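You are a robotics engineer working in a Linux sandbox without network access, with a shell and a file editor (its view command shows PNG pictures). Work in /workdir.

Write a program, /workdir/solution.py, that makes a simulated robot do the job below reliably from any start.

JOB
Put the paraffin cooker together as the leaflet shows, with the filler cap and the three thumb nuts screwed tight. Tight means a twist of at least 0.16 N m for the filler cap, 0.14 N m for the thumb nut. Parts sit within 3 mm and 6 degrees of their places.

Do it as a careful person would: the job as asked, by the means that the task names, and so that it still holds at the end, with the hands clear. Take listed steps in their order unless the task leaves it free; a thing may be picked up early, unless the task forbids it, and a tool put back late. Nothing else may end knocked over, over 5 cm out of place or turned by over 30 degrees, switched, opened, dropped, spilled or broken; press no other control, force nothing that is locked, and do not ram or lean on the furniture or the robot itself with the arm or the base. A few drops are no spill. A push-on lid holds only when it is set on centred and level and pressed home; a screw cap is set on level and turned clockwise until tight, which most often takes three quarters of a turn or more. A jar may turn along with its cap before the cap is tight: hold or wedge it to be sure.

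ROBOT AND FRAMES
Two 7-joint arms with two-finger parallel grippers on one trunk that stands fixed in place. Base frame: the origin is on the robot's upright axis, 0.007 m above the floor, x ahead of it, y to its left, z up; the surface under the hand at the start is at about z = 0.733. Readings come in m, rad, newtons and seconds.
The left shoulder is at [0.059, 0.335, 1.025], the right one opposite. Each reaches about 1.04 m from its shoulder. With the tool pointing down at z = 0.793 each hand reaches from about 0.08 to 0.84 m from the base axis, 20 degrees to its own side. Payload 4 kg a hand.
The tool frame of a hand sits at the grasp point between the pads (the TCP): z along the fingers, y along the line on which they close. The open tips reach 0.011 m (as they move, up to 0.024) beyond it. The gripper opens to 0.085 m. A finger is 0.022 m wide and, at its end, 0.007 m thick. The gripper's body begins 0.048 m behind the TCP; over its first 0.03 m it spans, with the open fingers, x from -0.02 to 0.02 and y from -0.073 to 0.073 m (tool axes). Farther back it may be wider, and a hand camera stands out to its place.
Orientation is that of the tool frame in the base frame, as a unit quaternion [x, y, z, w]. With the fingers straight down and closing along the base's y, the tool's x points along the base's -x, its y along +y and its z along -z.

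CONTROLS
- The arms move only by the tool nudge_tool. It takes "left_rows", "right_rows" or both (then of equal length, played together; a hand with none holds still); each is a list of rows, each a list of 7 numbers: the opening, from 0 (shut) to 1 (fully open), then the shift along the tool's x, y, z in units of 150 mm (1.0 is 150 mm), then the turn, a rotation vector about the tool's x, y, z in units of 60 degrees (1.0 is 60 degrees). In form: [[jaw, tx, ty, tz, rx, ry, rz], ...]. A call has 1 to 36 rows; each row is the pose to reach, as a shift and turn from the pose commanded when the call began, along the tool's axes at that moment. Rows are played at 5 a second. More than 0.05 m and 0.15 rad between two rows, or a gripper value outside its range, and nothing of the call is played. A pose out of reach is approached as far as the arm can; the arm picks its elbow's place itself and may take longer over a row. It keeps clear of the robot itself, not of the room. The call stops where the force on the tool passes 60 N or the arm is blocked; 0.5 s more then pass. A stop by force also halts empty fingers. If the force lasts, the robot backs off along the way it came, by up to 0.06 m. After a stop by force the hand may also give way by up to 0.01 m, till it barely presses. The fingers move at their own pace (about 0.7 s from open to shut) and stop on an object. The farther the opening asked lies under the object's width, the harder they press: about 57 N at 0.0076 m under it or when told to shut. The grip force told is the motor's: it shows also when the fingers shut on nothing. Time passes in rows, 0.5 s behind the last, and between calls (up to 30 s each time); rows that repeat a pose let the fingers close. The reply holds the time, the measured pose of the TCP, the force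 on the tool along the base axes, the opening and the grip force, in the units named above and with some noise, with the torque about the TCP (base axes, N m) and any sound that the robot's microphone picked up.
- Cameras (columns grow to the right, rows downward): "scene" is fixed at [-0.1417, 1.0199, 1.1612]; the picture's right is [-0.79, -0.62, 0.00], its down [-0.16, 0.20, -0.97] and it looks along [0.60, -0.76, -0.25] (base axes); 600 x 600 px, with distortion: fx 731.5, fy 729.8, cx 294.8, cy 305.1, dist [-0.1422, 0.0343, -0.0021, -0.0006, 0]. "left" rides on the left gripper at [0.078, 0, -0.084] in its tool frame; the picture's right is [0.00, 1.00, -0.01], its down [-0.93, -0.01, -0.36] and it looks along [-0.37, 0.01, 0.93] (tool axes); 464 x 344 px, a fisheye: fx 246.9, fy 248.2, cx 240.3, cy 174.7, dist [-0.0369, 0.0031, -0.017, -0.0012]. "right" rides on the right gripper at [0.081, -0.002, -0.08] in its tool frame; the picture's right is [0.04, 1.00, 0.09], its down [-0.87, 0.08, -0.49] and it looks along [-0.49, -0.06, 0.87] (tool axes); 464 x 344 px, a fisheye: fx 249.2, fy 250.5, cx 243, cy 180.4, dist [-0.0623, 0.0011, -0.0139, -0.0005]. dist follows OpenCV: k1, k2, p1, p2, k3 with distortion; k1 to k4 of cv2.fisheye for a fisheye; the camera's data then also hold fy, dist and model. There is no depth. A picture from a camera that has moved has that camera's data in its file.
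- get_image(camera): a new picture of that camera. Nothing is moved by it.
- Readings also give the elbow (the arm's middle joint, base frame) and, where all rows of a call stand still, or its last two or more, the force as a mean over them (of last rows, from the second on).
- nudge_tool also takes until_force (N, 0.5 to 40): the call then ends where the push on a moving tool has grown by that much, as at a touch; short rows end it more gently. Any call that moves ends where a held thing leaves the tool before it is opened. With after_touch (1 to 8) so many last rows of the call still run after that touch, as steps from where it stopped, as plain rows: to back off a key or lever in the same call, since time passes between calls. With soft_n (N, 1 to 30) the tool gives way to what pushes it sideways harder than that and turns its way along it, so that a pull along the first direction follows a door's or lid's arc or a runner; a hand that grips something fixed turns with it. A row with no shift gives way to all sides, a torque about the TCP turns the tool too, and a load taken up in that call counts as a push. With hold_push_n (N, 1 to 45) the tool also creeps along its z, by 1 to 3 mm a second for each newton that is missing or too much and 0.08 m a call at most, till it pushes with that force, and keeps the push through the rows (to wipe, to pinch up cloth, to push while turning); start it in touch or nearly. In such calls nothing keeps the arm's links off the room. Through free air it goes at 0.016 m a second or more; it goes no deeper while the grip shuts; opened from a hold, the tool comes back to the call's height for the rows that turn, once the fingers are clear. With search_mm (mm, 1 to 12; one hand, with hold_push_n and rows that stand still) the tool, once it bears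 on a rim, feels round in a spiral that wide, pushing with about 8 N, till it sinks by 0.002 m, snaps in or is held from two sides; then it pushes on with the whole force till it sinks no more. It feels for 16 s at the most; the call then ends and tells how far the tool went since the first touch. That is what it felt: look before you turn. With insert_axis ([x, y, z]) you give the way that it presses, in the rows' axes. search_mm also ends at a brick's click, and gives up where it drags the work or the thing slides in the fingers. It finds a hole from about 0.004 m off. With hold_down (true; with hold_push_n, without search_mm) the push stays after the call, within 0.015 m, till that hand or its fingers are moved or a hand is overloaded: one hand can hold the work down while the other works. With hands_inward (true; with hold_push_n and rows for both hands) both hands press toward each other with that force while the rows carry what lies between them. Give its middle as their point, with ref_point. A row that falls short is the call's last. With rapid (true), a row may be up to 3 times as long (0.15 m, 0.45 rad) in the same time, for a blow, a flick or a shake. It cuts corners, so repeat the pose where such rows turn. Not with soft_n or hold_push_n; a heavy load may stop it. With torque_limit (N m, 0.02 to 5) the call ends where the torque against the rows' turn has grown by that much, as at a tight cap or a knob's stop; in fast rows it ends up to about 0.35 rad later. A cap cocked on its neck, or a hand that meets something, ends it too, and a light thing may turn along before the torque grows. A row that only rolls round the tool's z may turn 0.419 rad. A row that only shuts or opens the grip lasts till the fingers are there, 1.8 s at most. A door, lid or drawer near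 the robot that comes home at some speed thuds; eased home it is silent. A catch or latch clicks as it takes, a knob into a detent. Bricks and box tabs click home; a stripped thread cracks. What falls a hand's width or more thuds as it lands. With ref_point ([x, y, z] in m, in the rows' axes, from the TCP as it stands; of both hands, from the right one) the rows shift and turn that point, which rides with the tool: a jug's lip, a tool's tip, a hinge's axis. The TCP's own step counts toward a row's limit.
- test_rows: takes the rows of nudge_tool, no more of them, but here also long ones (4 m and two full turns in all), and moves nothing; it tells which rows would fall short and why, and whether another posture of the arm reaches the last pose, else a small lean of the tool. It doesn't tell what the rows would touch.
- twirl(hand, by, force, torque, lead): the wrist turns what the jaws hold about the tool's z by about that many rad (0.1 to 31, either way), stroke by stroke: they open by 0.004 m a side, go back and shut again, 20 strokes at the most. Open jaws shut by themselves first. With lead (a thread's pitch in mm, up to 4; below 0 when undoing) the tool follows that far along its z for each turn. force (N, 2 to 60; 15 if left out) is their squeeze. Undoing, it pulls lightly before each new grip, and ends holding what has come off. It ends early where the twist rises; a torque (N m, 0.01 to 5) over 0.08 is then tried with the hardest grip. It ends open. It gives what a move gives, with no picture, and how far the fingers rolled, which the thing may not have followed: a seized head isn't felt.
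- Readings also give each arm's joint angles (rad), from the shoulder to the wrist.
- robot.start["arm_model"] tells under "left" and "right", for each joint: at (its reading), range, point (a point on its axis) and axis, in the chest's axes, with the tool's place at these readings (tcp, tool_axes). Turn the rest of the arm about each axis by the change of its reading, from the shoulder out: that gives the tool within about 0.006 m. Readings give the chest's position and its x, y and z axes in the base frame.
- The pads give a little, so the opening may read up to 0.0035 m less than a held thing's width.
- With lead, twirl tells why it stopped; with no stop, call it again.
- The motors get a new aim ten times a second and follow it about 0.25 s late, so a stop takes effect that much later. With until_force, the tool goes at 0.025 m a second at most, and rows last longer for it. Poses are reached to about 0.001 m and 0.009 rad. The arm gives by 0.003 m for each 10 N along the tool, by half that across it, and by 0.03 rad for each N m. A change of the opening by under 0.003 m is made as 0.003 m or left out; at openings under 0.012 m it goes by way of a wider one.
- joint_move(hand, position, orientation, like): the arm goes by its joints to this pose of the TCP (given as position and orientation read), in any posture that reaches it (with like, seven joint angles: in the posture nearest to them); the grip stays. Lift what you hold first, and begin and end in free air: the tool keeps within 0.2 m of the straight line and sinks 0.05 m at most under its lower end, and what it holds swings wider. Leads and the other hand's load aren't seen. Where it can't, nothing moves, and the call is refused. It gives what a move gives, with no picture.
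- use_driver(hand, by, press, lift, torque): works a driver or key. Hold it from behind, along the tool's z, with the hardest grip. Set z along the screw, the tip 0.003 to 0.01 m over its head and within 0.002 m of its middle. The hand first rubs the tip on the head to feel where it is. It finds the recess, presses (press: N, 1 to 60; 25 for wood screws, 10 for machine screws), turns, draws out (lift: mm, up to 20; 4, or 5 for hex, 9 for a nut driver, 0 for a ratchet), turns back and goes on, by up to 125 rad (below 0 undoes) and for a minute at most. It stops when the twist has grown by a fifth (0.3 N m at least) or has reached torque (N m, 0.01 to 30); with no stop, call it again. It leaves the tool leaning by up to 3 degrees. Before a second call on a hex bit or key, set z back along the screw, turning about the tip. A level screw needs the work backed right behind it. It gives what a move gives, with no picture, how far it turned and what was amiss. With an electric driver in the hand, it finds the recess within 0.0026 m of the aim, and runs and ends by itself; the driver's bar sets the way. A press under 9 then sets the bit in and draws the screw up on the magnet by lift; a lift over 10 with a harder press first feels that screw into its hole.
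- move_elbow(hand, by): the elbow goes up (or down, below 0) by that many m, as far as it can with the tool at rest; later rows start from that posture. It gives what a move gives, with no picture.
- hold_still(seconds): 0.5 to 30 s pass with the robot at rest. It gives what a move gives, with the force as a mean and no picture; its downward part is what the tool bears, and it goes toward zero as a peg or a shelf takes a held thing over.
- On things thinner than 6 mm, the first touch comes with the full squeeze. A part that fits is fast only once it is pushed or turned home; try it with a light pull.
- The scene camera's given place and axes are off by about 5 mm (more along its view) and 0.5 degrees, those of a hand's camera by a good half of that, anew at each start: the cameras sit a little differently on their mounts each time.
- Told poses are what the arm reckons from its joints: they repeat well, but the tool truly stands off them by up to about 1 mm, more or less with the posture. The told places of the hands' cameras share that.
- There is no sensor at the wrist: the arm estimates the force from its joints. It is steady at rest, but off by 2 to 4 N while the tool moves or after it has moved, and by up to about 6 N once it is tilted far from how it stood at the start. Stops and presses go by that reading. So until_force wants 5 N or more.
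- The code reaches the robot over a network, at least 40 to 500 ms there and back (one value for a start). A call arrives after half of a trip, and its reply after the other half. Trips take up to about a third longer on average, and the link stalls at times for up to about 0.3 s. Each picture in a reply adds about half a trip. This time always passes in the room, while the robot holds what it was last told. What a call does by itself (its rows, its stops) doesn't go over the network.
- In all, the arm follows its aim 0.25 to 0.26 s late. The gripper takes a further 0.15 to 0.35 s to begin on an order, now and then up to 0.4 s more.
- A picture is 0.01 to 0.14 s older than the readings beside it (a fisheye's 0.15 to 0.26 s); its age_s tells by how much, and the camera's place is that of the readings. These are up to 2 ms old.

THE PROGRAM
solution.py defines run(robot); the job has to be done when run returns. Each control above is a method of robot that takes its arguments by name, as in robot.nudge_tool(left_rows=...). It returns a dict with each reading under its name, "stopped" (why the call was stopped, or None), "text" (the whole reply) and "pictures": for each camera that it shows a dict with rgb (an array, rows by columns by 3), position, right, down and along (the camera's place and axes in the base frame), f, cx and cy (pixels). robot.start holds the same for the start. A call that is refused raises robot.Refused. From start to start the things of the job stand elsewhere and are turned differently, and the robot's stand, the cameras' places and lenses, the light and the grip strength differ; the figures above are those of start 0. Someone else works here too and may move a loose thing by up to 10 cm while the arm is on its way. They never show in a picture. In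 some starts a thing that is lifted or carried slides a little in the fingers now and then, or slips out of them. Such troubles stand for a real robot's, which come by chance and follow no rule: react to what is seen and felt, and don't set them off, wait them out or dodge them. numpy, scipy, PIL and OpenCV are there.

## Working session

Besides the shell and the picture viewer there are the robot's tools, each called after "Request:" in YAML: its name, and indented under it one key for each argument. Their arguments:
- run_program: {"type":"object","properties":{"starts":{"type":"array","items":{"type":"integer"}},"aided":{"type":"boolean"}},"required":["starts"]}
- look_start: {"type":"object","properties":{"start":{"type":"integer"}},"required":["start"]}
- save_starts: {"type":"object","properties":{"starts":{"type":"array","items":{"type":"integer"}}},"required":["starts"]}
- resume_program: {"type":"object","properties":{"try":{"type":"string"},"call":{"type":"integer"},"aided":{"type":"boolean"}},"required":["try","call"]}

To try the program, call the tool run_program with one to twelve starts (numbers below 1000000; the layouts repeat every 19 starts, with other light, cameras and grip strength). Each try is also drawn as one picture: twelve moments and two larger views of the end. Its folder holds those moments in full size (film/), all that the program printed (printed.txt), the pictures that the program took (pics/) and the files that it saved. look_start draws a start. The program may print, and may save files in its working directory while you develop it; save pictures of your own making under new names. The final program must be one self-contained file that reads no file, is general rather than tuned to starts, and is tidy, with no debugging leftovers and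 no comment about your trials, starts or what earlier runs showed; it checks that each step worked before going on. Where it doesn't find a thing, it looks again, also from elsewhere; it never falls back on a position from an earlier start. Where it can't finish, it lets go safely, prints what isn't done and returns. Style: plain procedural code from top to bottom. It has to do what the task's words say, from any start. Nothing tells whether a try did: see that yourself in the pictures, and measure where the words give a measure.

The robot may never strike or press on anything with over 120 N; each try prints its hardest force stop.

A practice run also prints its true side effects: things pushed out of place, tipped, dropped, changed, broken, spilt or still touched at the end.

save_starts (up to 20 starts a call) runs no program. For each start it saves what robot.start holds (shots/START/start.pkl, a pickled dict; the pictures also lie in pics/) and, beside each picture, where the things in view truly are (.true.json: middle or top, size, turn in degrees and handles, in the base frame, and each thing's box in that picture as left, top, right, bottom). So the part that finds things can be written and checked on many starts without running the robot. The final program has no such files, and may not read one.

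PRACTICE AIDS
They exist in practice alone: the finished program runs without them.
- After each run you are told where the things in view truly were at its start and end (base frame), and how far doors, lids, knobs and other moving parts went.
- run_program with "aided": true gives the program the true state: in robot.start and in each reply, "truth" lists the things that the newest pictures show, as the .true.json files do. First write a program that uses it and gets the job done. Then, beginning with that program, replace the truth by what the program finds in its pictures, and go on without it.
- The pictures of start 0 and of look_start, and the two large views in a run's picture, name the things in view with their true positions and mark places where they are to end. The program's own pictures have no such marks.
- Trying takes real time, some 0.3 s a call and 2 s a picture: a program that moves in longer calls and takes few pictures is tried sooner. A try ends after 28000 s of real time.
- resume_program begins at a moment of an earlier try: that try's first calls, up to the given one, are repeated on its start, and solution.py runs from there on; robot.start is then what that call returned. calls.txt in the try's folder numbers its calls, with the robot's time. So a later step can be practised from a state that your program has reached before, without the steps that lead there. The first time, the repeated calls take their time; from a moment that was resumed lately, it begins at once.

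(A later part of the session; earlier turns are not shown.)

```bash
cd /workdir/dev && cat src/f_look.py
```

```text
# ---------------------------------------------------------------- looking

# Rows of camera stations over the table: x, height and lean.
SURVEYS = (((0.44, 0.33, 0.1), (0.58, 0.35, 0.4), (0.72, 0.44, 0.6)),
           ((0.38, 0.30, 0.1), (0.51, 0.31, 0.3), (0.64, 0.31, 0.45), (0.76, 0.33, 0.6)))
BEHIND_CAMERA = frame([-0.08, 0, 0.084])


def look_from(job, hand, pose):
    travel(job, hand, pose)
    return snapshot(job, hand)


def survey(job, stations):
    """Pictures of the whole table, and the pairs of them that were taken side by side."""
    views, pairs = [], []
    for hand in HANDS:
        park(job, OTHER[hand])
        job.jaw[hand] = FULL_OPENING
        for number, (x, above, lean) in enumerate(stations):
            row = [look_from(job, hand, frame([x, y, job.table + above], attitude(0, lean)) @ BEHIND_CAMERA)
                   for y in SIDE[hand] * np.linspace(0.55, 0.05, 6)[::(-1) ** number]]
            views += row
            pairs += zip(row, row[1:])
        if hand not in job.mount:
            mounts = np.array([inverse(view.read) @ view.told for view in views if view.hand == hand])
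            job.mount[hand] = frame(np.median(mounts[:, :3, 3], axis=0),
                                    Rotation.from_matrix(mounts[:, :3, :3]).mean().as_matrix())
    return views, pairs


def round_about(job, hand, point, rolls):
    """Poses with the fingers at a point, as nearly straight down as the arm can, and the wrist rolled by each angle."""
    yaw = outward(job, hand, point)
    over = min((frame(point - 0.1 * lean * heading(yaw), attitude(yaw, lean)) for lean in LEANS),
               key=lambda pose: strain(job, hand, shifted(pose, 0.04 * UP)) + 5 * pose[2, 2])
    return [over @ spun(roll) for roll in rolls]


def look_at_tank(job, hand):
    """Three pictures from over the tank, with the wrist rolled between them."""
    park(job, OTHER[hand])
    point = job.tank[:3, 3] + 0.22 * UP - 0.035 * heading(outward(job, hand, job.tank[:3, 3]))
    views = []
    for pose, opening in zip(round_about(job, hand, point, (-1.5, 0, 1.5)), (FULL_OPENING, 0.05, 0.02)):
        if not job.held[hand]:
            job.jaw[hand] = opening
        views.append(look_from(job, hand, pose))
    return views


def examine(job, part):
    """Takes a close look at what may be a part, and sizes it up anew."""
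    point = middle(job, part)
    hand = nearer_hand(point)
    park(job, OTHER[hand])
    views = [look_from(job, hand, shifted(overhead(job, hand, point, 0.15), (0, y, 0))) for y in (-0.035, 0.035)]
    centred = shifted(part.pose, -point)
    ends = [centred] + [spun(np.pi) @ centred] * lying(part.pose)
    jitter = (0.002, 0.002, 0, 0, 0, 0.08) * job.chance.normal(size=(12, 6))
    size_up(job, views, part, [shifted(nudged(np.eye(4), by) @ end, point) for end in ends for by in jitter])


def search_parts(job, views):
    """Seeks all parts that are not on the cooker: the large ones first, doubtful and fallen ones from close by."""
    maps, kinds, parts = {}, list(COUNTS), []
    for group in (kinds[:6], kinds[6:]):
        parts += [part for kind in group if missing(job, kind) for part in candidates(job, views, kind, maps, False)]
        for part in sorted(parts, key=lambda part: -part.score):
            if missing(job, part.kind) and part.score > LEAST_SUPPORT[part.kind] + 0.05 and has_room(job, part):
                note(job, part)
    parts += [part for kind in kinds if missing(job, kind) for part in candidates(job, views, kind, maps, True)]
    parts = [part for part in parts if part.score > 0.55 * LEAST_SUPPORT[part.kind]]
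    for _ in range(10):
        parts = [part for part in parts if missing(job, part.kind) and has_room(job, part)]
        parts.sort(key=lambda part: part.score / LEAST_SUPPORT[part.kind])
        if parts:
            part = parts.pop()
            examine(job, part)
            if part.score > LEAST_SUPPORT[part.kind]:
                note(job, part)


def take_stock(job):
    """Finds the tank, the loose parts and what else stands about; looks twice if a thing is missing."""
    views, pairs = [], []
    for stations in SURVEYS:
        more_views, more_pairs = survey(job, stations)
        views, pairs = views + more_views, pairs + more_pairs
        score, pose = search_tank(job, views, [job.table] if job.calibrated else TABLE_LEVELS)
        if score < 0.25:
            continue
        job.tank = pose
        close = look_at_tank(job, "right")
        if job.calibrated:
            see_tank(job, "right", close)
        else:
            close += look_at_tank(job, "left")
            far = [view for hand in HANDS for view in best_views(
                job, [view for view in views if view.hand == hand], pose[:3, 3] + 0.06 * UP, count=5)[::2]]
            for _ in range(2):
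                job.tank = facing(job, close, job.tank)
                job.calibrated = calibrate(job, close + far) > 0.5
            if not job.calibrated:
                continue
            job.table = job.tank[2, 3]
        views += close
        job.loose, job.clutter, job.spots = [], find_clutter(job, pairs), bare_spots(job, views)
        job.clutter = job.clutter[gaps(job.clutter, obstacles(job, clutter=False)) > 0.02]
        search_parts(job, views)
        if not any(missing(job, kind) for kind in COUNTS):
            break
    if score < 0.25 or not job.calibrated:
        raise Trouble("the tank is not to be seen")


def see_tank(job, hand, views):
    """Corrects the tank's pose by the views. Tells whether they show it about where it was."""
    part, spread = job.held[hand], (0.003, 0.003, 0.0003, 0, 0, 0.02)
    blockers = placed_shape(job.shapes[part.kind], measured(job, hand) @ part.pose).solids if part else ()
    shape, marks, tries = cooker_shape(job), marks_shape(job, 0.02), []
    for x, y in [(0, 0), *around(0.006, range(0, 360, 60)), *around(0.012, range(0, 360, 30))]:
        guess = shifted(job.tank, (x, y, job.table - job.tank[2, 3]))
        tries.append(locate(job, views, shape, guess, spread, (6, 4, 3), blockers))
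        if support(tries[-1][1]) > 1.4 * LEAST_SUPPORT["tank"]:
            break
    pose = max(tries, key=lambda result: support(result[1]))[0]
    pose = max((pose @ spun(angle) for angle in np.radians(range(-15, 16))),
               key=lambda turned: borne_out(job, views, marks, turned, blockers))
    pose, matches = locate(job, views, shape, pose, spread, (3, 2, 1.5), blockers)
    if support(matches) > LEAST_SUPPORT["tank"]:
        job.tank = pose
    return support(matches) > LEAST_SUPPORT["tank"]


def seek_tank(job, hand):
    views = look_at_tank(job, hand)
    score, pose = search_tank(job, views, [job.table])
    if score < LEAST_SUPPORT["tank"]:
        raise Trouble("the tank is no longer where it was")
    job.tank = pose
    see_tank(job, hand, views)


def overhead(job, hand, point, above):
    """A pose with the camera this far above the point, and as nearly straight over it as the arm can."""
    yaw = outward(job, hand, point)
    options = [(20 * back / above + abs(lean - 0.4),
                frame(point + above * UP - back * heading(yaw), attitude(yaw, lean)) @ BEHIND_CAMERA)
               for back in np.linspace(0, above, 11) for lean in LEANS]
    return min(options, key=lambda option: option[0] + strain(job, hand, shifted(option[1], 0.04 * UP)))[1]


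def check_around(job, hand, point):
    """Looks whether the large things round a point still stand where they did."""
    view = look_from(job, hand, overhead(job, hand, point, 0.32))
    things = [(cooker_shape(job), job.tank, ())]
    things += [(job.shapes[part.kind], part.pose, standing(job, part)) for part in job.loose]
    for shape, pose, blockers in things:
        if girth(shape) > 0.02 and norm((pose[:3, 3] - point)[:2]) < 0.2 + girth(shape):
            found, matches = locate(job, [view], shape, pose, (0.002, 0.002, 0.001, 0, 0, 0.02), (3, 2), blockers)
            if matches[0] and matches[0].share > 0.5 and support(matches) < 0.55 * LEAST_SUPPORT[shape.name]:
                raise Trouble(f"the {shape.name} is no longer where it was")


def see_loose(job, part, views):
    """Corrects a loose part's pose by close views."""
    spread = (0.003, 0.003, 0.002, *freedom(part))
    part.pose, matches = locate(job, views, job.shapes[part.kind], part.pose, spread, (5, 4, 3, 2, 1.5),
                                standing(job, part))
    if min(support(matches), 1.3 * support(matches[-1:]) if matches[-1] else 1) < 0.85 * LEAST_SUPPORT[part.kind]:
        raise Trouble(f"the {part.kind} is no longer where it was")


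def slid(part, values):
    """The held part's pose in the tool's axes after a shift and a turn about the middle of the pads."""
    pads = frame(0.017 * UP)
    return nudged(pads, values) @ inverse(pads) @ part.pose


def leeway(kind):
    """How far a held part may slide and swing; it does not leave the pads."""
    slack = 8 if GRIPS[kind][1] else 1
    return np.array([0.003, 0.0003, 0.003, 0.006 * slack, 0.06, 0.006 * slack])


def see_held(job, hand, view):
    """Tells whether the part sits in the fingers as it is thought to. A large one is followed where it swings."""
    part, back = job.held[hand], inverse(job.mount[hand] @ job.fix[hand])
    shape, least, spread = job.shapes[part.kind], LEAST_SUPPORT[part.kind], leeway(part.kind)
    if girth(shape) < 0.04:
        return abs(max(np.arange(-0.01, 0.0101, 0.0005), key=lambda x: support(
            [match_edges(job, view, shape, back @ shifted(part.pose, (x, 0, 0)), 2.0)]))) < 0.0022

    def fitted(start):
        values, matches = fit(job, [(view, shape)], lambda v, *_: back @ slid(part, start + v), spread, (7, 5, 3, 2, 1.5))
        return support(matches), slid(part, start + values)

    score, found = fitted(np.zeros(6))
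    if score < 1.5 * least:
        tries = [fitted(start) for start in 1.5 * spread * job.chance.normal(size=(60, 6))]
        score, found = max(tries + [(score + 0.06, found)], key=lambda result: result[0])
    if score > least:
        part.pose = found
    return score > least


def see_shown(job, part, views, holders):
    """Corrects how a part sits in the fingers by the other hand's views of it, with the tool at these poses."""
    spot, spread = holders[0][:3, 3], leeway(part.kind)
    holder = {id(view): pose for view, pose in zip(views, holders)}

    def fitted(start):
        def place(values, view, _):
            error = nudged(frame(spot), values[6:]) @ frame(-spot)
            return inverse(camera(job, view)) @ error @ holder[id(view)] @ slid(part, values[:6])
        values, matches = fit(job, [(view, job.shapes[part.kind]) for view in views], place,
                              [*spread, 0.001, 0.001, 0.0001, 0.005, 0.005, 0.005], (7, 5, 3, 2, 1.5),
                              start=np.append(start, np.zeros(6)))
        return support(matches) * sum(len(m.points) for m in matches if m), support(matches), slid(part, values[:6])

    starts = [np.zeros(6), *(1.5 * spread * job.chance.normal(size=(60, 6)))]
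    _, score, found = max(map(fitted, starts), key=lambda result: result[0])
    if score < 0.3:
        raise Trouble(f"the {part.kind} does not sit in the fingers as it should")
    part.pose = found


def inspect(job, hand):
    """Shows the held part to the other hand's camera, from two sides, unless the fingers would hide it."""
    part, other = job.held[hand], OTHER[hand]
    if height(job.shapes[part.kind]) < 0.02:
        return
    spot, yaw = np.array([0.42, 0, 1.14]), SIDE[hand] * np.pi / 2
    reach = np.hypot(*apply(part.pose, job.shapes[part.kind].skin)[:, :2].T).max()
    views, holders = [], []
    for roll in (0.1, 2.95):
        travel(job, hand, frame(spot, attitude(-SIDE[hand] * roll)))
        if not views:
            job.jaw[other] = FULL_OPENING
            travel(job, other, frame(spot - (reach + 0.05) * heading(yaw) - 0.085 * UP, attitude(yaw, 1.8)))
        views.append(snapshot(job, other))
        holders.append(measured(job, hand))
        mask_fingers(job, views[-1], clear_mask(job, views[-1]), holders[-1], job.reply[hand + "_opening"])
    park(job, other)
    see_shown(job, part, views, holders)
```

```bash
cd /workdir/dev && cat src/e_find.py
```

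```text
# ---------------------------------------------------------------- finding things

COUNTS = {"stand": 1, "chimney": 1, "wide sleeve": 1, "narrow sleeve": 1, "spreader": 1,
          "spacer": 3, "cap": 1, "nut": 3, "wick": 6}
LEAST_SUPPORT = {"tank": 0.3, "stand": 0.3, "chimney": 0.33, "wide sleeve": 0.33, "narrow sleeve": 0.38,
                 "spreader": 0.47, "spacer": 0.35, "cap": 0.4, "nut": 0.36, "wick": 0.27}
TABLE_LEVELS = np.arange(0.716, 0.765, 0.006)
BASES = (0.0, 0.006, 0.012)
CELL, COARSE = 0.0015, 8
MAP_CORNER, MAP_BLOCKS = np.array([0.12, -0.84]), np.array([92, 140])


def top_view(job, view, z, low, high):
    """A picture laid onto the level z between two blocks of the map, and how squarely it sees each cell."""
    blocks = np.mgrid[low[0]:high[0], low[1]:high[1]].transpose(1, 2, 0)
    points = np.insert(MAP_CORNER + CELL * (COARSE * (blocks + 0.5) - 0.5), 2, z, axis=2)
    ray = camera(job, view)[:3, 3] - points
    worth = ray[..., 2:] ** 4 / np.linalg.norm(ray, axis=2, keepdims=True) ** 6
    fine = cv2.resize(np.float32(np.dstack([project(job, view, points), worth])), None, fx=COARSE, fy=COARSE)
    places = fine[..., :2].copy()
    return sample(view.image, places), fine[..., 2] * sample(clear_mask(job, view), places, cv2.INTER_NEAREST)


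def edge_map(job, views, z):
    """The edges on which the views agree at the level z, as complex numbers of twice their direction."""
    edges, weights = np.zeros(MAP_BLOCKS * COARSE, np.complex64), np.full(MAP_BLOCKS * COARSE, 2.0, np.float32)
    for view in views:
        eye = camera(job, view)[:3, 3]
        low, high = (np.clip((eye[:2] + side * (eye[2] - z) - MAP_CORNER) // (CELL * COARSE), 0, MAP_BLOCKS)
                     .astype(int) for side in (-0.9, 0.9))
        if (high > low).all():
            image, worth = top_view(job, view, z, low, high)
            dx, dy = (cv2.Sobel(image, -1, *order, scale=1 / 8) for order in ((0, 1), (1, 0)))
            xx, yy, xy, light = (cv2.transform(term, np.ones((1, 3))) for term in (dx * dx, dy * dy, dx * dy, image))
            window = tuple(slice(a, b) for a, b in zip(low * COARSE, high * COARSE))
            edges[window] += (xx - yy + 2j * xy) * (worth / (xx + yy + (3 + 0.012 * light) ** 2))
            weights[window] += worth
    return edges / weights


def likely_poses(job, views, shape, rests, count, maps, within=2.0):
    """Among shifted copies of the resting poses, within so far of the tank, those that best suit the edge maps."""
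    scores = []
    for rest in rests:
        points, tangents = outline(shape, apply(inverse(rest), rest[:3, 3] + 0.3 * UP), 700)
        points, tangents = apply(rest, points), tangents @ rest[:3, :3].T
        levels = np.round(points[:, 2] / 0.006).astype(int)
        cells = np.round(points[:, :2] / CELL).astype(int)
        half = np.abs(cells).max()
        score = np.zeros(MAP_BLOCKS * COARSE, np.float32)
        for level in np.unique(levels):
            if level not in maps:
                maps[level] = edge_map(job, views, level * 0.006)
            kernel, own = np.zeros((2 * half + 1,) * 2, complex), levels == level
            np.add.at(kernel, tuple((cells[own] + half).T), -(tangents[own] @ (1, 1j, 0)) ** 2 / len(points))
            for half_of in (np.real, np.imag):
                score += cv2.filter2D(half_of(maps[level]).copy(), -1, half_of(kernel).copy())
        scores.append(score)
    best, which = np.max(scores, axis=0), np.argmax(scores, axis=0)
    peaks = np.argwhere((best == cv2.dilate(best, np.ones((13, 13)))) & (best > 0.04))
    peaks = peaks[np.linalg.norm(MAP_CORNER + CELL * peaks - job.tank[:2, 3], axis=1) < within]
    peaks = peaks[np.argsort(-best[tuple(peaks.T)])[:count]]
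    return [shifted(rests[which[tuple(peak)]], np.append(MAP_CORNER + CELL * peak, 0)) for peak in peaks]


def best_views(job, views, point, blockers=(), count=4):
    """The views that show a point from nearest by."""
    def shows(view):
        return (sample(clear_mask(job, view), project(job, view, point[None]), cv2.INTER_NEAREST)[0]
                and not hidden(point[None], camera(job, view)[:3, 3], blockers)[0])
    return sorted(filter(shows, views), key=lambda view: norm((view.told[:3, 3] - point) * (2, 2, 1)))[:count]


def facing(job, views, pose):
    """The tank's pose, turned by those sixths of a turn that put neck and rods where they are seen.

    Once work on the tank has begun, the way it faced before counts as well.
    """
    def likelihood(turned):
        matches = locate(job, views, marks_shape(job, 0.06), turned, (0.001, 0.001, 0.003, 0, 0, 0.02), (3, 2))[1]
        return support(matches) + (0.1 if job.fitted else 0) * turned[:3, 0] @ job.tank[:3, 0]

    return max((pose @ spun(angle) for angle in np.radians(range(0, 360, 60))), key=likelihood)


def search_tank(job, views, levels):
    """How well the views bear out the tank where they show it best, and its pose there."""
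    shape, found = cooker_shape(job), [(0.0, job.tank)]
    for guess in likely_poses(job, views, shape, [frame(z * UP) for z in levels], 2, {}):
        near = best_views(job, views, guess[:3, 3] + 0.1 * UP, count=2)
        tries = [locate(job, near, shape, guess @ spun(angle), (0.004, 0.004, 0.006, 0, 0, 0.06), (4, 3, 2))
                 for angle in np.radians(range(0, 120, 10))]
        pose = max(tries, key=lambda result: support(result[1]))[0]
        near = best_views(job, views, pose[:3, 3] + 0.1 * UP, count=5)
        pose, matches = locate(job, near, shape, pose, (0.003, 0.003, 0.005, 0, 0, 0.03), (3, 2))
        found.append((support(matches), facing(job, near, pose)))
    return max(found, key=lambda result: result[0])


def calibrate(job, views):
    """Fits the tank's pose and size, and how the cameras truly sit, to views of the tank and the pads."""
    number = {id(view): i for i, view in enumerate(views)}

    def fix(values, hand):
        return nudged(np.eye(4), values[7 + 6 * HANDS.index(hand):])

    def place(values, view, shape):
        if shape.name == "pads":
            return inverse(job.mount[view.hand] @ fix(values, view.hand))
        tank = shifted(nudged(job.tank, values), values[19 + 3 * number[id(view)]:][:3])
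        tank[:3, :3] *= 1 + values[6]
        return inverse(view.told @ fix(values, view.hand)) @ tank

    spread = ([0.005] * 3 + [1e-6, 1e-6, 0.03, 0.025] + [0.002, 0.002, 0.004, 0.006, 0.006, 0.006] * 2
              + [0.0003] * 3 * len(views))
    sights = [(view, shape) for view in views for shape in (job.shapes["tank"], pads_shape(view.opening))]
    values, matches = fit(job, sights, place, spread, (7, 6, 5, 4, 3, 2, 2, 1.5))
    job.tank, job.size = nudged(job.tank, values), job.size * (1 + values[6])
    job.fix = {hand: fix(values, hand) for hand in HANDS}
    job.shapes = make_shapes(job.size)
    return support(matches[::2])


def stereo_points(job, pair):
    """The points in the room that two views, taken side by side, both show."""
    eyes = [camera(job, view)[:3, 3] for view in pair]
    base, focal = norm(eyes[1] - eyes[0]), 200
    right = (eyes[1] - eyes[0]) / base
    down = np.cross(camera(job, pair[0])[:3, 2], right)
    axes = np.array([right, down / norm(down), np.cross(right, down) / norm(down)])
    rows, columns = np.mgrid[:340, :580]
    rays = np.dstack([(columns - 330) / focal, (rows - 170) / focal, np.ones(rows.shape)]) @ axes
    places = [project(job, view, eye + rays) for view, eye in zip(pair, eyes)]
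    images = [np.uint8(sample(view.image, at)) for view, at in zip(pair, places)]
    masks = [sample(clear_mask(job, view), at, cv2.INTER_NEAREST) > 0 for view, at in zip(pair, places)]
    disparity = cv2.StereoSGBM_create(0, 128, 5, 600, 2400, disp12MaxDiff=1, uniquenessRatio=15,
                                      speckleWindowSize=100, speckleRange=1).compute(*images) / 16
    texture = cv2.blur(np.abs(cv2.Sobel(images[0], cv2.CV_32F, 1, 0, scale=1 / 8)).sum(axis=2), (3, 3))
    sure = (disparity > 20) & (texture > 9) & masks[0]
    sure &= np.take_along_axis(masks[1], np.clip(columns - disparity, 0, columns).astype(int), axis=1)
    return eyes[0] + rays[sure] * (focal * base / disparity[sure])[:, None]


def find_clutter(job, pairs):
    """Points on whatever stands up from the table, where two pairs of views agree on them."""
    voxels = [np.unique(np.round((stereo_points(job, pair) - job.table * UP) / 0.008), axis=0) for pair in pairs]
    voxels, votes = np.unique(np.concatenate(voxels), axis=0, return_counts=True)
    voxels = voxels[(votes > 1) & (voxels[:, 2] > 2)]
    crowded = KDTree(voxels).query_ball_point(voxels, 2.5, return_length=True) > 4
    return voxels[crowded] * 0.008 + job.table * UP


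def middle(job, part):
    return apply(part.pose, height(job.shapes[part.kind]) / 2 * UP)


def gaps(points, others):
    """How far each point lies from the nearest of the others, seen from above."""
    return KDTree(others[:, :2]).query(points[:, :2])[0]


def standing(job, but=None):
    """The tubes that can hide a loose part from a camera."""
    shapes = [placed_shape(job.shapes[part.kind], part.pose) for part in job.loose
              if part is not but and upright(part.pose)]
    return joined([placed_shape(cooker_shape(job), job.tank)] + shapes).solids


def has_room(job, part):
    """Whether nothing known takes up the place where a part seems to be."""
    points = apply(part.pose, job.shapes[part.kind].skin)
    taller = job.clutter[job.clutter[:, 2] > max(points[:, 2].max() + 0.012, job.table + 0.055)]
    known = obstacles(job, clutter=False)
    known = known[known[:, 2] > min(points[:, 2].min() + 0.004, job.table + 0.075)]
    return np.median(gaps(points, known)) > 0.006 and (gaps(taller, points) < 0.012).sum() < 4


def freedom(part):
    """How far a loose part may be turned, about the base axes, from where it is thought to be."""
    return (0.03, 0.03, 0.06) if lying(part.pose) else (0, 0, 0.06 * (part.kind == "stand"))


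def size_up(job, views, part, guesses):
    """Puts the part at the pose, near one of the guesses, that the views bear out best."""
    shape, blockers = job.shapes[part.kind], standing(job, part)
    views = best_views(job, views, middle(job, part) + 0.01 * UP, blockers, 5)
    tries = [locate(job, views, shape, guess, (0.002, 0.002, 0.002, *freedom(part)), (3, 2, 1.5), blockers)
             for guess in guesses]
    part.score, part.pose = max(((support(matches), pose) for pose, matches in tries), key=lambda t: t[0])


def missing(job, kind):
    return COUNTS[kind] - sum(part.kind == kind for part in job.loose + job.fitted)


def stances(job, shape, fallen):
    """Groups of poses over the origin in which a part may rest: as it was laid out, or after a fall."""
    small = girth(shape) < 0.04
    if not fallen:
        return [[frame((job.table + z) * UP) @ spun(angle) for z in BASES[:3 if small else 1]
                 for angle in np.radians(range(0, 120 if shape.name == "stand" else 1, 8))]]
    floors = [frame((job.table + z * job.size / 1000) * UP) for z in (0, TANK_TOP)[:1 + small]]
    angles = np.radians(range(0, 360, 10) if shape.name in ("wick", "nut") else range(0, 180, 5))
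    groups = [[floor] for floor in floors]
    if shape.name not in ("stand", "spreader"):
        groups += [[floor @ spun(angle) @ on_its_side(shape) for angle in angles] for floor in floors]
    return groups + [[floor @ on_its_head(shape)] for floor in floors if shape.name == "nut"]


def candidates(job, views, kind, maps, fallen):
    """Parts of this kind, wherever the views may show one."""
    shape, parts = job.shapes[kind], []
    for rests in stances(job, shape, fallen):
        on_tank = apply(rests[0], shape.skin)[:, 2].min() > job.table + 0.03
        for pose in likely_poses(job, views, shape, rests, 6 + 6 * COUNTS[kind], maps, 0.105 if on_tank else 2):
            part = SimpleNamespace(kind=kind, pose=pose)
            if has_room(job, part):
                size_up(job, views, part, [shifted(pose, (z - pose[2, 3]) * UP) for z in {rest[2, 3] for rest in rests}])
                parts.append(part)
    return parts


def note(job, part):
    """Takes a part that has been found off the clutter and onto the list of loose parts."""
    points = apply(part.pose, job.shapes[part.kind].skin)
    margin = np.where(job.clutter[:, 2] < points[:, 2].max() + 0.008, 0.016, 0.005)
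    job.clutter = job.clutter[gaps(job.clutter, points) > margin]
    job.loose.append(part)


def bare_spots(job, views):
    """Places on the bare table, each with the radius that is bare round it."""
    edges = np.max([np.abs(edge_map(job, views, job.table + z)) for z in (0, 0.012, 0.024)], axis=0)
    places = MAP_CORNER + CELL * np.dstack(np.indices(edges.shape))
    away = np.linalg.norm(places - job.tank[:2, 3], axis=2)
    patches = cv2.connectedComponents(cv2.erode(np.uint8((edges < 0.22) & (away < 0.65) & (places[..., 0] < 1.0)), np.ones((7, 7))))[1]
    table = np.bincount(patches[(away < 0.17) & (patches > 0)], minlength=2)[1:].argmax() + 1
    room = CELL * cv2.distanceTransform(np.uint8(patches == table), cv2.DIST_L2, 5)
    return np.dstack([places, room])[::16, ::16].reshape(-1, 3)
```

```bash
cd /workdir/dev && cat src/b_vision.py src/c_shapes.py
```

```text
# ---------------------------------------------------------------- pictures

def make_view(hand, picture, read, opening):
    axes = np.array([picture["right"], picture["down"], picture["along"]]).T
    return SimpleNamespace(
        hand=hand, read=read, opening=opening, clear=None,
        told=frame(picture["position"], Rotation.from_matrix(axes).as_matrix()),
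        focal=np.array([picture["f"], picture["fy"]]), dist=np.array(picture["dist"]),
        centre=np.array([picture["cx"], picture["cy"]]),
        image=cv2.GaussianBlur(np.float32(picture["rgb"]), (0, 0), 0.6))


def snapshot(job, hand):
    picture = job.robot.get_image(camera=hand)["pictures"][hand]
    return make_view(hand, picture, measured(job, hand), job.reply[hand + "_opening"])


def camera(job, view):
    return view.told @ job.fix[view.hand]


def tool_at(job, view):
    return view.told @ inverse(job.mount[view.hand])


def pixels(view, points):
    """Fisheye projection of points that are given in the camera's axes."""
    radius = np.hypot(points[..., 0], points[..., 1]) + 1e-12
    angle = np.minimum(np.arctan2(radius, points[..., 2]), 1.25)
    square, k = angle * angle, view.dist
    bent = angle * (1 + square * (k[0] + square * (k[1] + square * (k[2] + square * k[3]))))
    return points[..., :2] * (bent / radius)[..., None] * view.focal + view.centre


def project(job, view, points):
    return pixels(view, apply(inverse(camera(job, view)), points))


def sample(image, places, how=cv2.INTER_LINEAR):
    flat = np.float32(places).reshape(len(places), -1, 2)
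    return cv2.remap(image, flat, None, how).reshape(places.shape[:-1] + image.shape[2:])


def corners(low, high):
    return np.array(np.meshgrid(*zip(low, high))).reshape(3, -1).T


def mask_fingers(job, view, mask, tool, opening):
    for low, high in finger_boxes(opening):
        box = corners(low, high)
        box = (box[:, None] + box[None]).reshape(-1, 3) / 2
        hull = cv2.convexHull(np.int32(project(job, view, apply(tool, box)).round()))
        cv2.fillConvexPoly(mask, hull, 0)
        cv2.polylines(mask, [hull], True, 0, 5)


def clear_mask(job, view):
    """The pixels that show the room, not the fingers or the rim of the lens."""
    if view.clear is None:
        view.clear = mask = np.zeros(view.image.shape[:2], np.uint8)
        cv2.circle(mask, np.int32(view.centre).tolist(), int(0.93 * view.focal[0]), 1, -1)
        mask[:3], mask[-3:], mask[:, :3], mask[:, -3:] = 0, 0, 0, 0
        mask_fingers(job, view, mask, tool_at(job, view), view.opening)
    return view.clear


# ---------------------------------------------------------------- outlines

def hidden(points, eye, solids):
    """Which points the upright tubes (x, y, outer, inner, foot, top) hide from the eye."""
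    if not len(solids):
        return np.zeros(len(points), bool)
    x, y, outer, inner, foot, top = np.asarray(solids).T[:, None, :]
    ray = eye - points
    rise = np.where(np.abs(ray[:, 2:]) < 1e-6, 1e-6, ray[:, 2:])
    ends = (foot + 2e-4 - points[:, 2:]) / rise, (top - 2e-4 - points[:, 2:]) / rise
    first, last = np.maximum(np.minimum(*ends), 0), np.minimum(np.maximum(*ends), 1)
    dx, dy = points[:, :1] - x, points[:, 1:2] - y
    a = ray[:, :1] ** 2 + ray[:, 1:2] ** 2 + 1e-12
    b, c = dx * ray[:, :1] + dy * ray[:, 1:2], dx * dx + dy * dy
    near, at_first, at_last = (a * t * t + 2 * b * t + c
                               for t in (np.clip(-b / a, first, last), first, last))
    through = (near < (outer - 2e-4) ** 2) & (np.maximum(at_first, at_last) > (inner + 2e-4) ** 2)
    return (through & (last > first)).any(axis=1)


def outline(shape, eye, focal):
    """Points and tangents of the shape's edges that the eye sees, in the shape's own axes."""
    points, tangents = [], []
    segments = list(shape.lines)
    for x, y, radius, foot, top in shape.walls:
        away = eye[:2] - (x, y)
        if norm(away) > 1.05 * radius:
            for side in (-1, 1):
                rim = (x, y, 0) + radius * heading(bearing(away) + side * np.arccos(radius / norm(away)))
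                segments.append((rim + foot * UP, rim + top * UP))
    for start, end in segments:
        a, b = start - eye, end - eye
        count = min(int(norm(a / norm(a) - b / norm(b)) * focal / 2.5), 40)
        if count:
            points.append(start + np.outer((np.arange(count) + 0.5) / count, end - start))
            tangents.append(np.tile((end - start) / norm(end - start), (count, 1)))
    for x, y, radius, z in shape.rings:
        count = int(np.clip(2.5 * radius * focal / norm(eye - (x, y, z)), 10, 160))
        around = np.arange(count) * 2 * np.pi / count
        cos, sin = np.cos(around), np.sin(around)
        points.append(np.stack([x + radius * cos, y + radius * sin, z + 0 * cos], 1))
        tangents.append(np.stack([-sin, cos, 0 * cos], 1))
    points, tangents = np.concatenate(points), np.concatenate(tangents)
    seen = ~hidden(points, eye, shape.solids)
    return points[seen], tangents[seen]


def match_edges(job, view, shape, placed, span, blockers=(), masked=True):
    """Seeks the picture's edges within span pixels of the shape's, placed in the camera's axes.

    Gives the outline points, their normals and matches in the picture, and how sharp each is.
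    """
    points, tangents = outline(shape, np.linalg.inv(placed)[:3, 3], view.focal[0])
    places = pixels(view, apply(placed, points))
    keep = ((places > 2) & (places < np.array(view.image.shape[1::-1]) - 3)).all(axis=1)
    if masked and keep.any():
        keep &= sample(clear_mask(job, view), places, cv2.INTER_NEAREST) > 0
        eye = camera(job, view)
        keep &= ~hidden(apply(eye @ placed, points), eye[:3, 3], blockers)
    if keep.sum() < 4:
        return None
    points, places = points[keep], places[keep]
    along = pixels(view, apply(placed, points + 1e-4 * tangents[keep])) - places
    along /= np.linalg.norm(along, axis=1, keepdims=True) + 1e-12
    normals = along[:, ::-1] * (1, -1)
    steps = np.arange(-np.ceil(span) - 1, np.ceil(span) + 1.1, 0.5)
    grid = (places[:, None, None] + steps[None, :, None, None] * normals[:, None, None]
            + np.array([-0.7, 0.7])[None, None, :, None] * along[:, None, None])
    colours = sample(view.image, grid, cv2.INTER_CUBIC)
    profile = colours.mean(axis=2)
    across = ((profile[:, 2:] - profile[:, :-2]) ** 2).sum(axis=2)
    lengthwise = ((colours[:, 1:-1, 0] - colours[:, 1:-1, 1]) ** 2).sum(axis=2) / 2
    energy = np.sqrt(across)
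    before, here, after = energy[:, :-2], energy[:, 1:-1], energy[:, 2:]
    offsets = steps[2:-2] + 0.25 * (after - before) / np.maximum(2 * here - before - after, 1e-6)
    floor = (3.0 + 0.035 * profile[:, 2:-2].mean(axis=2)) ** 2
    sharp = np.maximum(across - 3 * lengthwise, 0)[:, 1:-1] / (across[:, 1:-1] + floor)
    sharp *= (here >= before) & (here > after)
    offsets = np.where(sharp > 0, offsets, 0)
    best = (sharp * here ** 0.25 * np.exp(-(offsets / span) ** 2 * 2)).argmax(axis=1)
    each = np.arange(len(best))
    return SimpleNamespace(points=points, normals=normals, offsets=offsets[each, best],
                           places=places, sharp=sharp[each, best], share=keep.mean())


def support(matches):
    """The share of the outline that lies on an edge in the pictures."""
    hits = [m.sharp * np.exp(-(m.offsets / 1.1) ** 2) for m in matches if m]
    return float(np.concatenate(hits).sum() / (sum(map(len, hits)) + 5)) if hits else 0.0


def borne_out(job, views, shape, pose, blockers=()):
    return support([match_edges(job, view, shape, inverse(camera(job, view)) @ pose, 2.0, blockers) for view in views])


def fit(job, sights, place, spread, spans, blockers=(), start=0.0):
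    """Adjusts parameters, which are within about spread of zero, till outlines lie on edges.

    sights are pairs of view and shape; place(parameters, view, shape) puts the shape in the
    camera's axes. Gives the parameters and the last matches.
    """
    spread = np.asarray(spread, float)
    values = start + np.zeros(len(spread))
    for span in (*spans, None):
        matches = [match_edges(job, view, shape, place(values, view, shape), span or 2.0, blockers,
                               shape.name != "pads") for view, shape in sights]
        if span is None or not any(matches):
            return values, matches
        slopes = []
        for (view, shape), m in zip(sights, matches):
            if m:
                moved = [apply(place(values + step, view, shape), m.points)
                         for step in np.diag(spread) * 1e-3]
                slopes.append(((pixels(view, np.array(moved)) - m.places) * m.normals).sum(2).T * 1e3)
        slopes = np.concatenate(slopes)
        offsets = np.concatenate([m.offsets for m in matches if m])
        sharp = np.concatenate([m.sharp for m in matches if m])
        step = np.zeros(len(spread))
        for width in (1.0, 0.6, 0.4, 0.4):
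            weights = sharp ** 2 / (1 + ((offsets - slopes @ step) / (width * span)) ** 2) ** 2
            weighted = slopes.T * weights
            step = np.linalg.solve(weighted @ slopes + np.eye(len(spread)),
                                   weighted @ offsets - values / spread)
        values = values + step * spread


def nudged(pose, values):
    """The pose shifted by the first three values and turned about its origin by the others."""
    return frame(pose[:3, 3] + values[:3], turn(values[3:6]) @ pose[:3, :3])


def locate(job, views, shape, guess, spread, spans, blockers=()):
    """The shape's pose near a guess, and the matches that bear it out."""
    backs = {id(view): inverse(camera(job, view)) for view in views}
    values, matches = fit(job, [(view, shape) for view in views],
                          lambda v, view, _: backs[id(view)] @ nudged(guess, v),
                          np.maximum(spread, 1e-6), spans, blockers)
    return nudged(guess, values), matches


# ---------------------------------------------------------------- shapes

def tip_reach(opening):
    """How far the finger tips stand beyond the TCP."""
    return np.sqrt(0.05715 ** 2 - (opening / 2 - 0.0049) ** 2) - 0.0325


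def finger_boxes(opening):
    """Boxes (low and high corner, in tool axes) around the fingers and their links."""
    half, tip = opening / 2, tip_reach(opening)
    one_side = [((-0.011, half, tip - 0.038), (0.011, half + 0.0075, tip)),
                ((-0.008, half + 0.0075, tip - 0.038), (0.008, half + 0.015, tip - 0.002)),
                ((-0.018, half + 0.001, tip - 0.054), (0.018, half + 0.018, tip - 0.038)),
                ((-0.014, half + 0.018, tip - 0.066), (0.014, half + 0.034, tip - 0.043)),
                ((-0.0195, 0.6 * half, -0.08), (0.0195, 0.063 + 0.25 * half, tip - 0.058))]
    boxes = [((-0.0375, -0.0375, -0.11), (0.0375, 0.0375, -0.075))]
    for (x0, y0, z0), (x1, y1, z1) in one_side:
        boxes += [((x0, y0, z0), (x1, y1, z1)), ((x0, -y1, z0), (x1, -y0, z1))]
    return np.array(boxes)


WRIST_BOXES = np.array([((0.062, -0.022, -0.120), (0.110, 0.022, -0.073)),
                        ((0.030, -0.012, -0.135), (0.075, 0.012, -0.095)),
                        ((-0.068, -0.025, -0.130), (-0.030, 0.025, -0.072)),
                        ((-0.046, -0.046, -0.310), (0.046, 0.046, -0.100)),
                        ((-0.015, -0.064, -0.098), (0.015, 0.064, -0.080)),
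                        ((0.030, -0.050, -0.175), (0.092, 0.050, -0.130))])

# Each part as a stack of tubes: outer radius, inner radius, foot and top, in mm at nominal size.
PROFILES = {
    "cap": [(14.0, 0, 0, 15.3)],
    "wick": [(3.5, 0, 0, 17.6), (6.1, 0, 17.6, 31.1), (3.7, 0, 31.1, 39.6)],
    "narrow sleeve": [(26.5, 24.0, 0, 81.5)],
    "wide sleeve": [(49.2, 46.55, 0, 81.5)],
    "chimney": [(61.3, 58.8, 0, 84.2)],
    "spreader": [(22.0, 0, 0, 7.6), (29.7, 0, 7.6, 9.2), (6.9, 0, 12.0, 24.6)],
    "spacer": [(7.1, 3.9, 0, 88.2)],
    "nut": [(7.0, 3.6, 0, 3.6), (11.3, 3.6, 3.6, 14.7)],
}
TANK_TOP, TUBE_TOP, ROD_TOP = 60.0, 80.0, 169.2
TUBE_CIRCLE, ROD_CIRCLE, NECK_CIRCLE = 37.4, 86.25, 85.15
STAND_THICKNESS = 7.4


def around(radius, degrees):
    return [tuple(radius * heading(np.radians(d))[:2]) for d in degrees]


TUBES = around(TUBE_CIRCLE, range(30, 360, 60))
RODS = around(ROD_CIRCLE, (60, 180, 300))


def make_shape(name, size, solids=(), rings=(), walls=(), lines=()):
    unit = size / 1000
    solids = np.reshape(solids, (-1, 6)) * unit
    return SimpleNamespace(name=name, solids=solids, skin=skin(solids),
                           rings=np.reshape(rings, (-1, 4)) * unit,
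                           walls=np.reshape(walls, (-1, 5)) * unit,
                           lines=np.reshape(lines, (-1, 2, 3)) * unit)


def rims(solids):
    return [(x, y, radius, z) for x, y, outer, inner, foot, top in solids
            for radius in (outer, inner) if radius for z in (foot, top)]


def tank_shape(size):
    solids = [(0, 0, 105.2, 0, 0, 53.7), (0, 0, 100.65, 0, 53.7, TANK_TOP),
              (0, 0, 57.2, 51.9, TANK_TOP, 67.9), (0, 0, 21.95, 0, TANK_TOP, 67.9),
              (NECK_CIRCLE, 0, 9.7, 0, TANK_TOP, 72.2)]
    solids += [(x, y, 6.9, 4.05, TANK_TOP, TUBE_TOP) for x, y in TUBES]
    rings = [(x, y, radius, top) for x, y, outer, inner, _, top in solids
             for radius in (outer, inner) if radius]
    rings += [(NECK_CIRCLE, 0, 8.1, 72.2)] + [(x, y, 1.8, ROD_TOP) for x, y in RODS]
    solids += [(x, y, 2.67, 0, TANK_TOP, ROD_TOP - 1) for x, y in RODS]
    walls = [(x, y, outer, foot, top) for x, y, outer, _, foot, top in solids[4:]]
    return make_shape("tank", size, solids, rings, walls)


def stand_shape(size):
    solids = [(0, 0, 76.3, 65.4, 0, STAND_THICKNESS)]
    solids += [(x, y, 10.9, 4.8, 0, STAND_THICKNESS) for x, y in RODS]
    rings, lines = rims(solids), []
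    for angle in np.radians([0, 120, 240]):
        along, across = heading(angle), 2.6 * heading(angle + np.pi / 2)
        lines += [(46 * along + side + 27.5 * UP, 86 * along + side + 27.5 * UP)
                  for side in (across, -across)]
        solids += [(*(r * along)[:2], 2.6, 0, 7 + abs(r - 68) / 2, 27.4) for r in range(44, 90, 4)]
    return make_shape("stand", size, solids, rings, lines=lines)


def make_shapes(size):
    shapes = {"tank": tank_shape(size), "stand": stand_shape(size)}
    for kind, profile in PROFILES.items():
        solids = [(0, 0, *tube) for tube in profile]
        walls = [(0, 0, outer, foot, top) for outer, _, foot, top in profile]
        shapes[kind] = make_shape(kind, size, solids, rims(solids), walls)
    return shapes


def pads_shape(opening):
    half, tip = 500 * opening, 1000 * tip_reach(opening)
    lines = []
    for y in (-half, half):
        out = np.sign(y)
        lines += [((9.45, y + out, tip - 1.4), (9.45, y + 6.5 * out, tip - 1.4)),
                  ((10.9, y, tip - 3), (10.9, y, tip - 35))]
        if opening > 0.04:
            lines += [((8.5, y, tip), (-8.5, y, tip)), ((-10.9, y, tip - 3), (-10.9, y, tip - 35))]
    return make_shape("pads", 1.0, lines=lines)


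def placed_shape(shape, pose):
    """The shape after a shift and a turn about the vertical."""
    def carried(rows, heights):
        rows = rows.copy()
        rows[:, :2] = rows[:, :2] @ pose[:2, :2].T + pose[:2, 3]
        rows[:, -heights:] += pose[2, 3]
        return rows
    return SimpleNamespace(name=shape.name, solids=carried(shape.solids, 2), rings=carried(shape.rings, 1),
                           walls=carried(shape.walls, 2), lines=apply(pose, shape.lines))


def joined(shapes):
    return SimpleNamespace(name=shapes[0].name, **{
        key: np.concatenate([getattr(shape, key) for shape in shapes])
        for key in ("solids", "rings", "walls", "lines")})


def cooker_shape(job, but=None):
    """The tank with all that has been put on it, but for one kind of part."""
    return joined([job.shapes["tank"]] + [placed_shape(job.shapes[part.kind], part.pose)
                                          for part in job.fitted if part.kind != but])


def marks_shape(job, beyond):
    """Only those things on the cooker that stand farther off its axis: they tell how it is turned."""
    shape = cooker_shape(job)
    shape.rings, shape.walls = (rows[np.hypot(rows[:, 0], rows[:, 1]) > beyond] for rows in (shape.rings, shape.walls))
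    return shape


def height(shape):
    return shape.solids[:, 5].max()


def girth(shape):
    return (np.hypot(*shape.solids[:, :2].T) + shape.solids[:, 2]).max()


def on_its_side(shape):
    """The shape's pose when it lies with its middle over the origin."""
    return frame(girth(shape) * UP, turn([0, np.pi / 2, 0])) @ frame(-height(shape) / 2 * UP)


def on_its_head(shape):
    return frame(height(shape) * UP, turn([0, np.pi, 0]))


def skin(solids):
    """Points spread over the sides and tops of tubes."""
    points = [np.zeros((0, 3))]
    for x, y, outer, inner, foot, top in solids:
        circles = [(outer, z) for z in np.linspace(foot, top, int((top - foot) / 0.012) + 2)]
        circles += [(radius, top) for radius in np.arange(inner, outer, 0.012)]
        for radius, z in circles:
            turns = np.linspace(0, 2 * np.pi, int(radius * 800) + 4, endpoint=False)
            points.append(np.stack([x + radius * np.cos(turns), y + radius * np.sin(turns), z + 0 * turns], 1))
    return np.concatenate(points)
```

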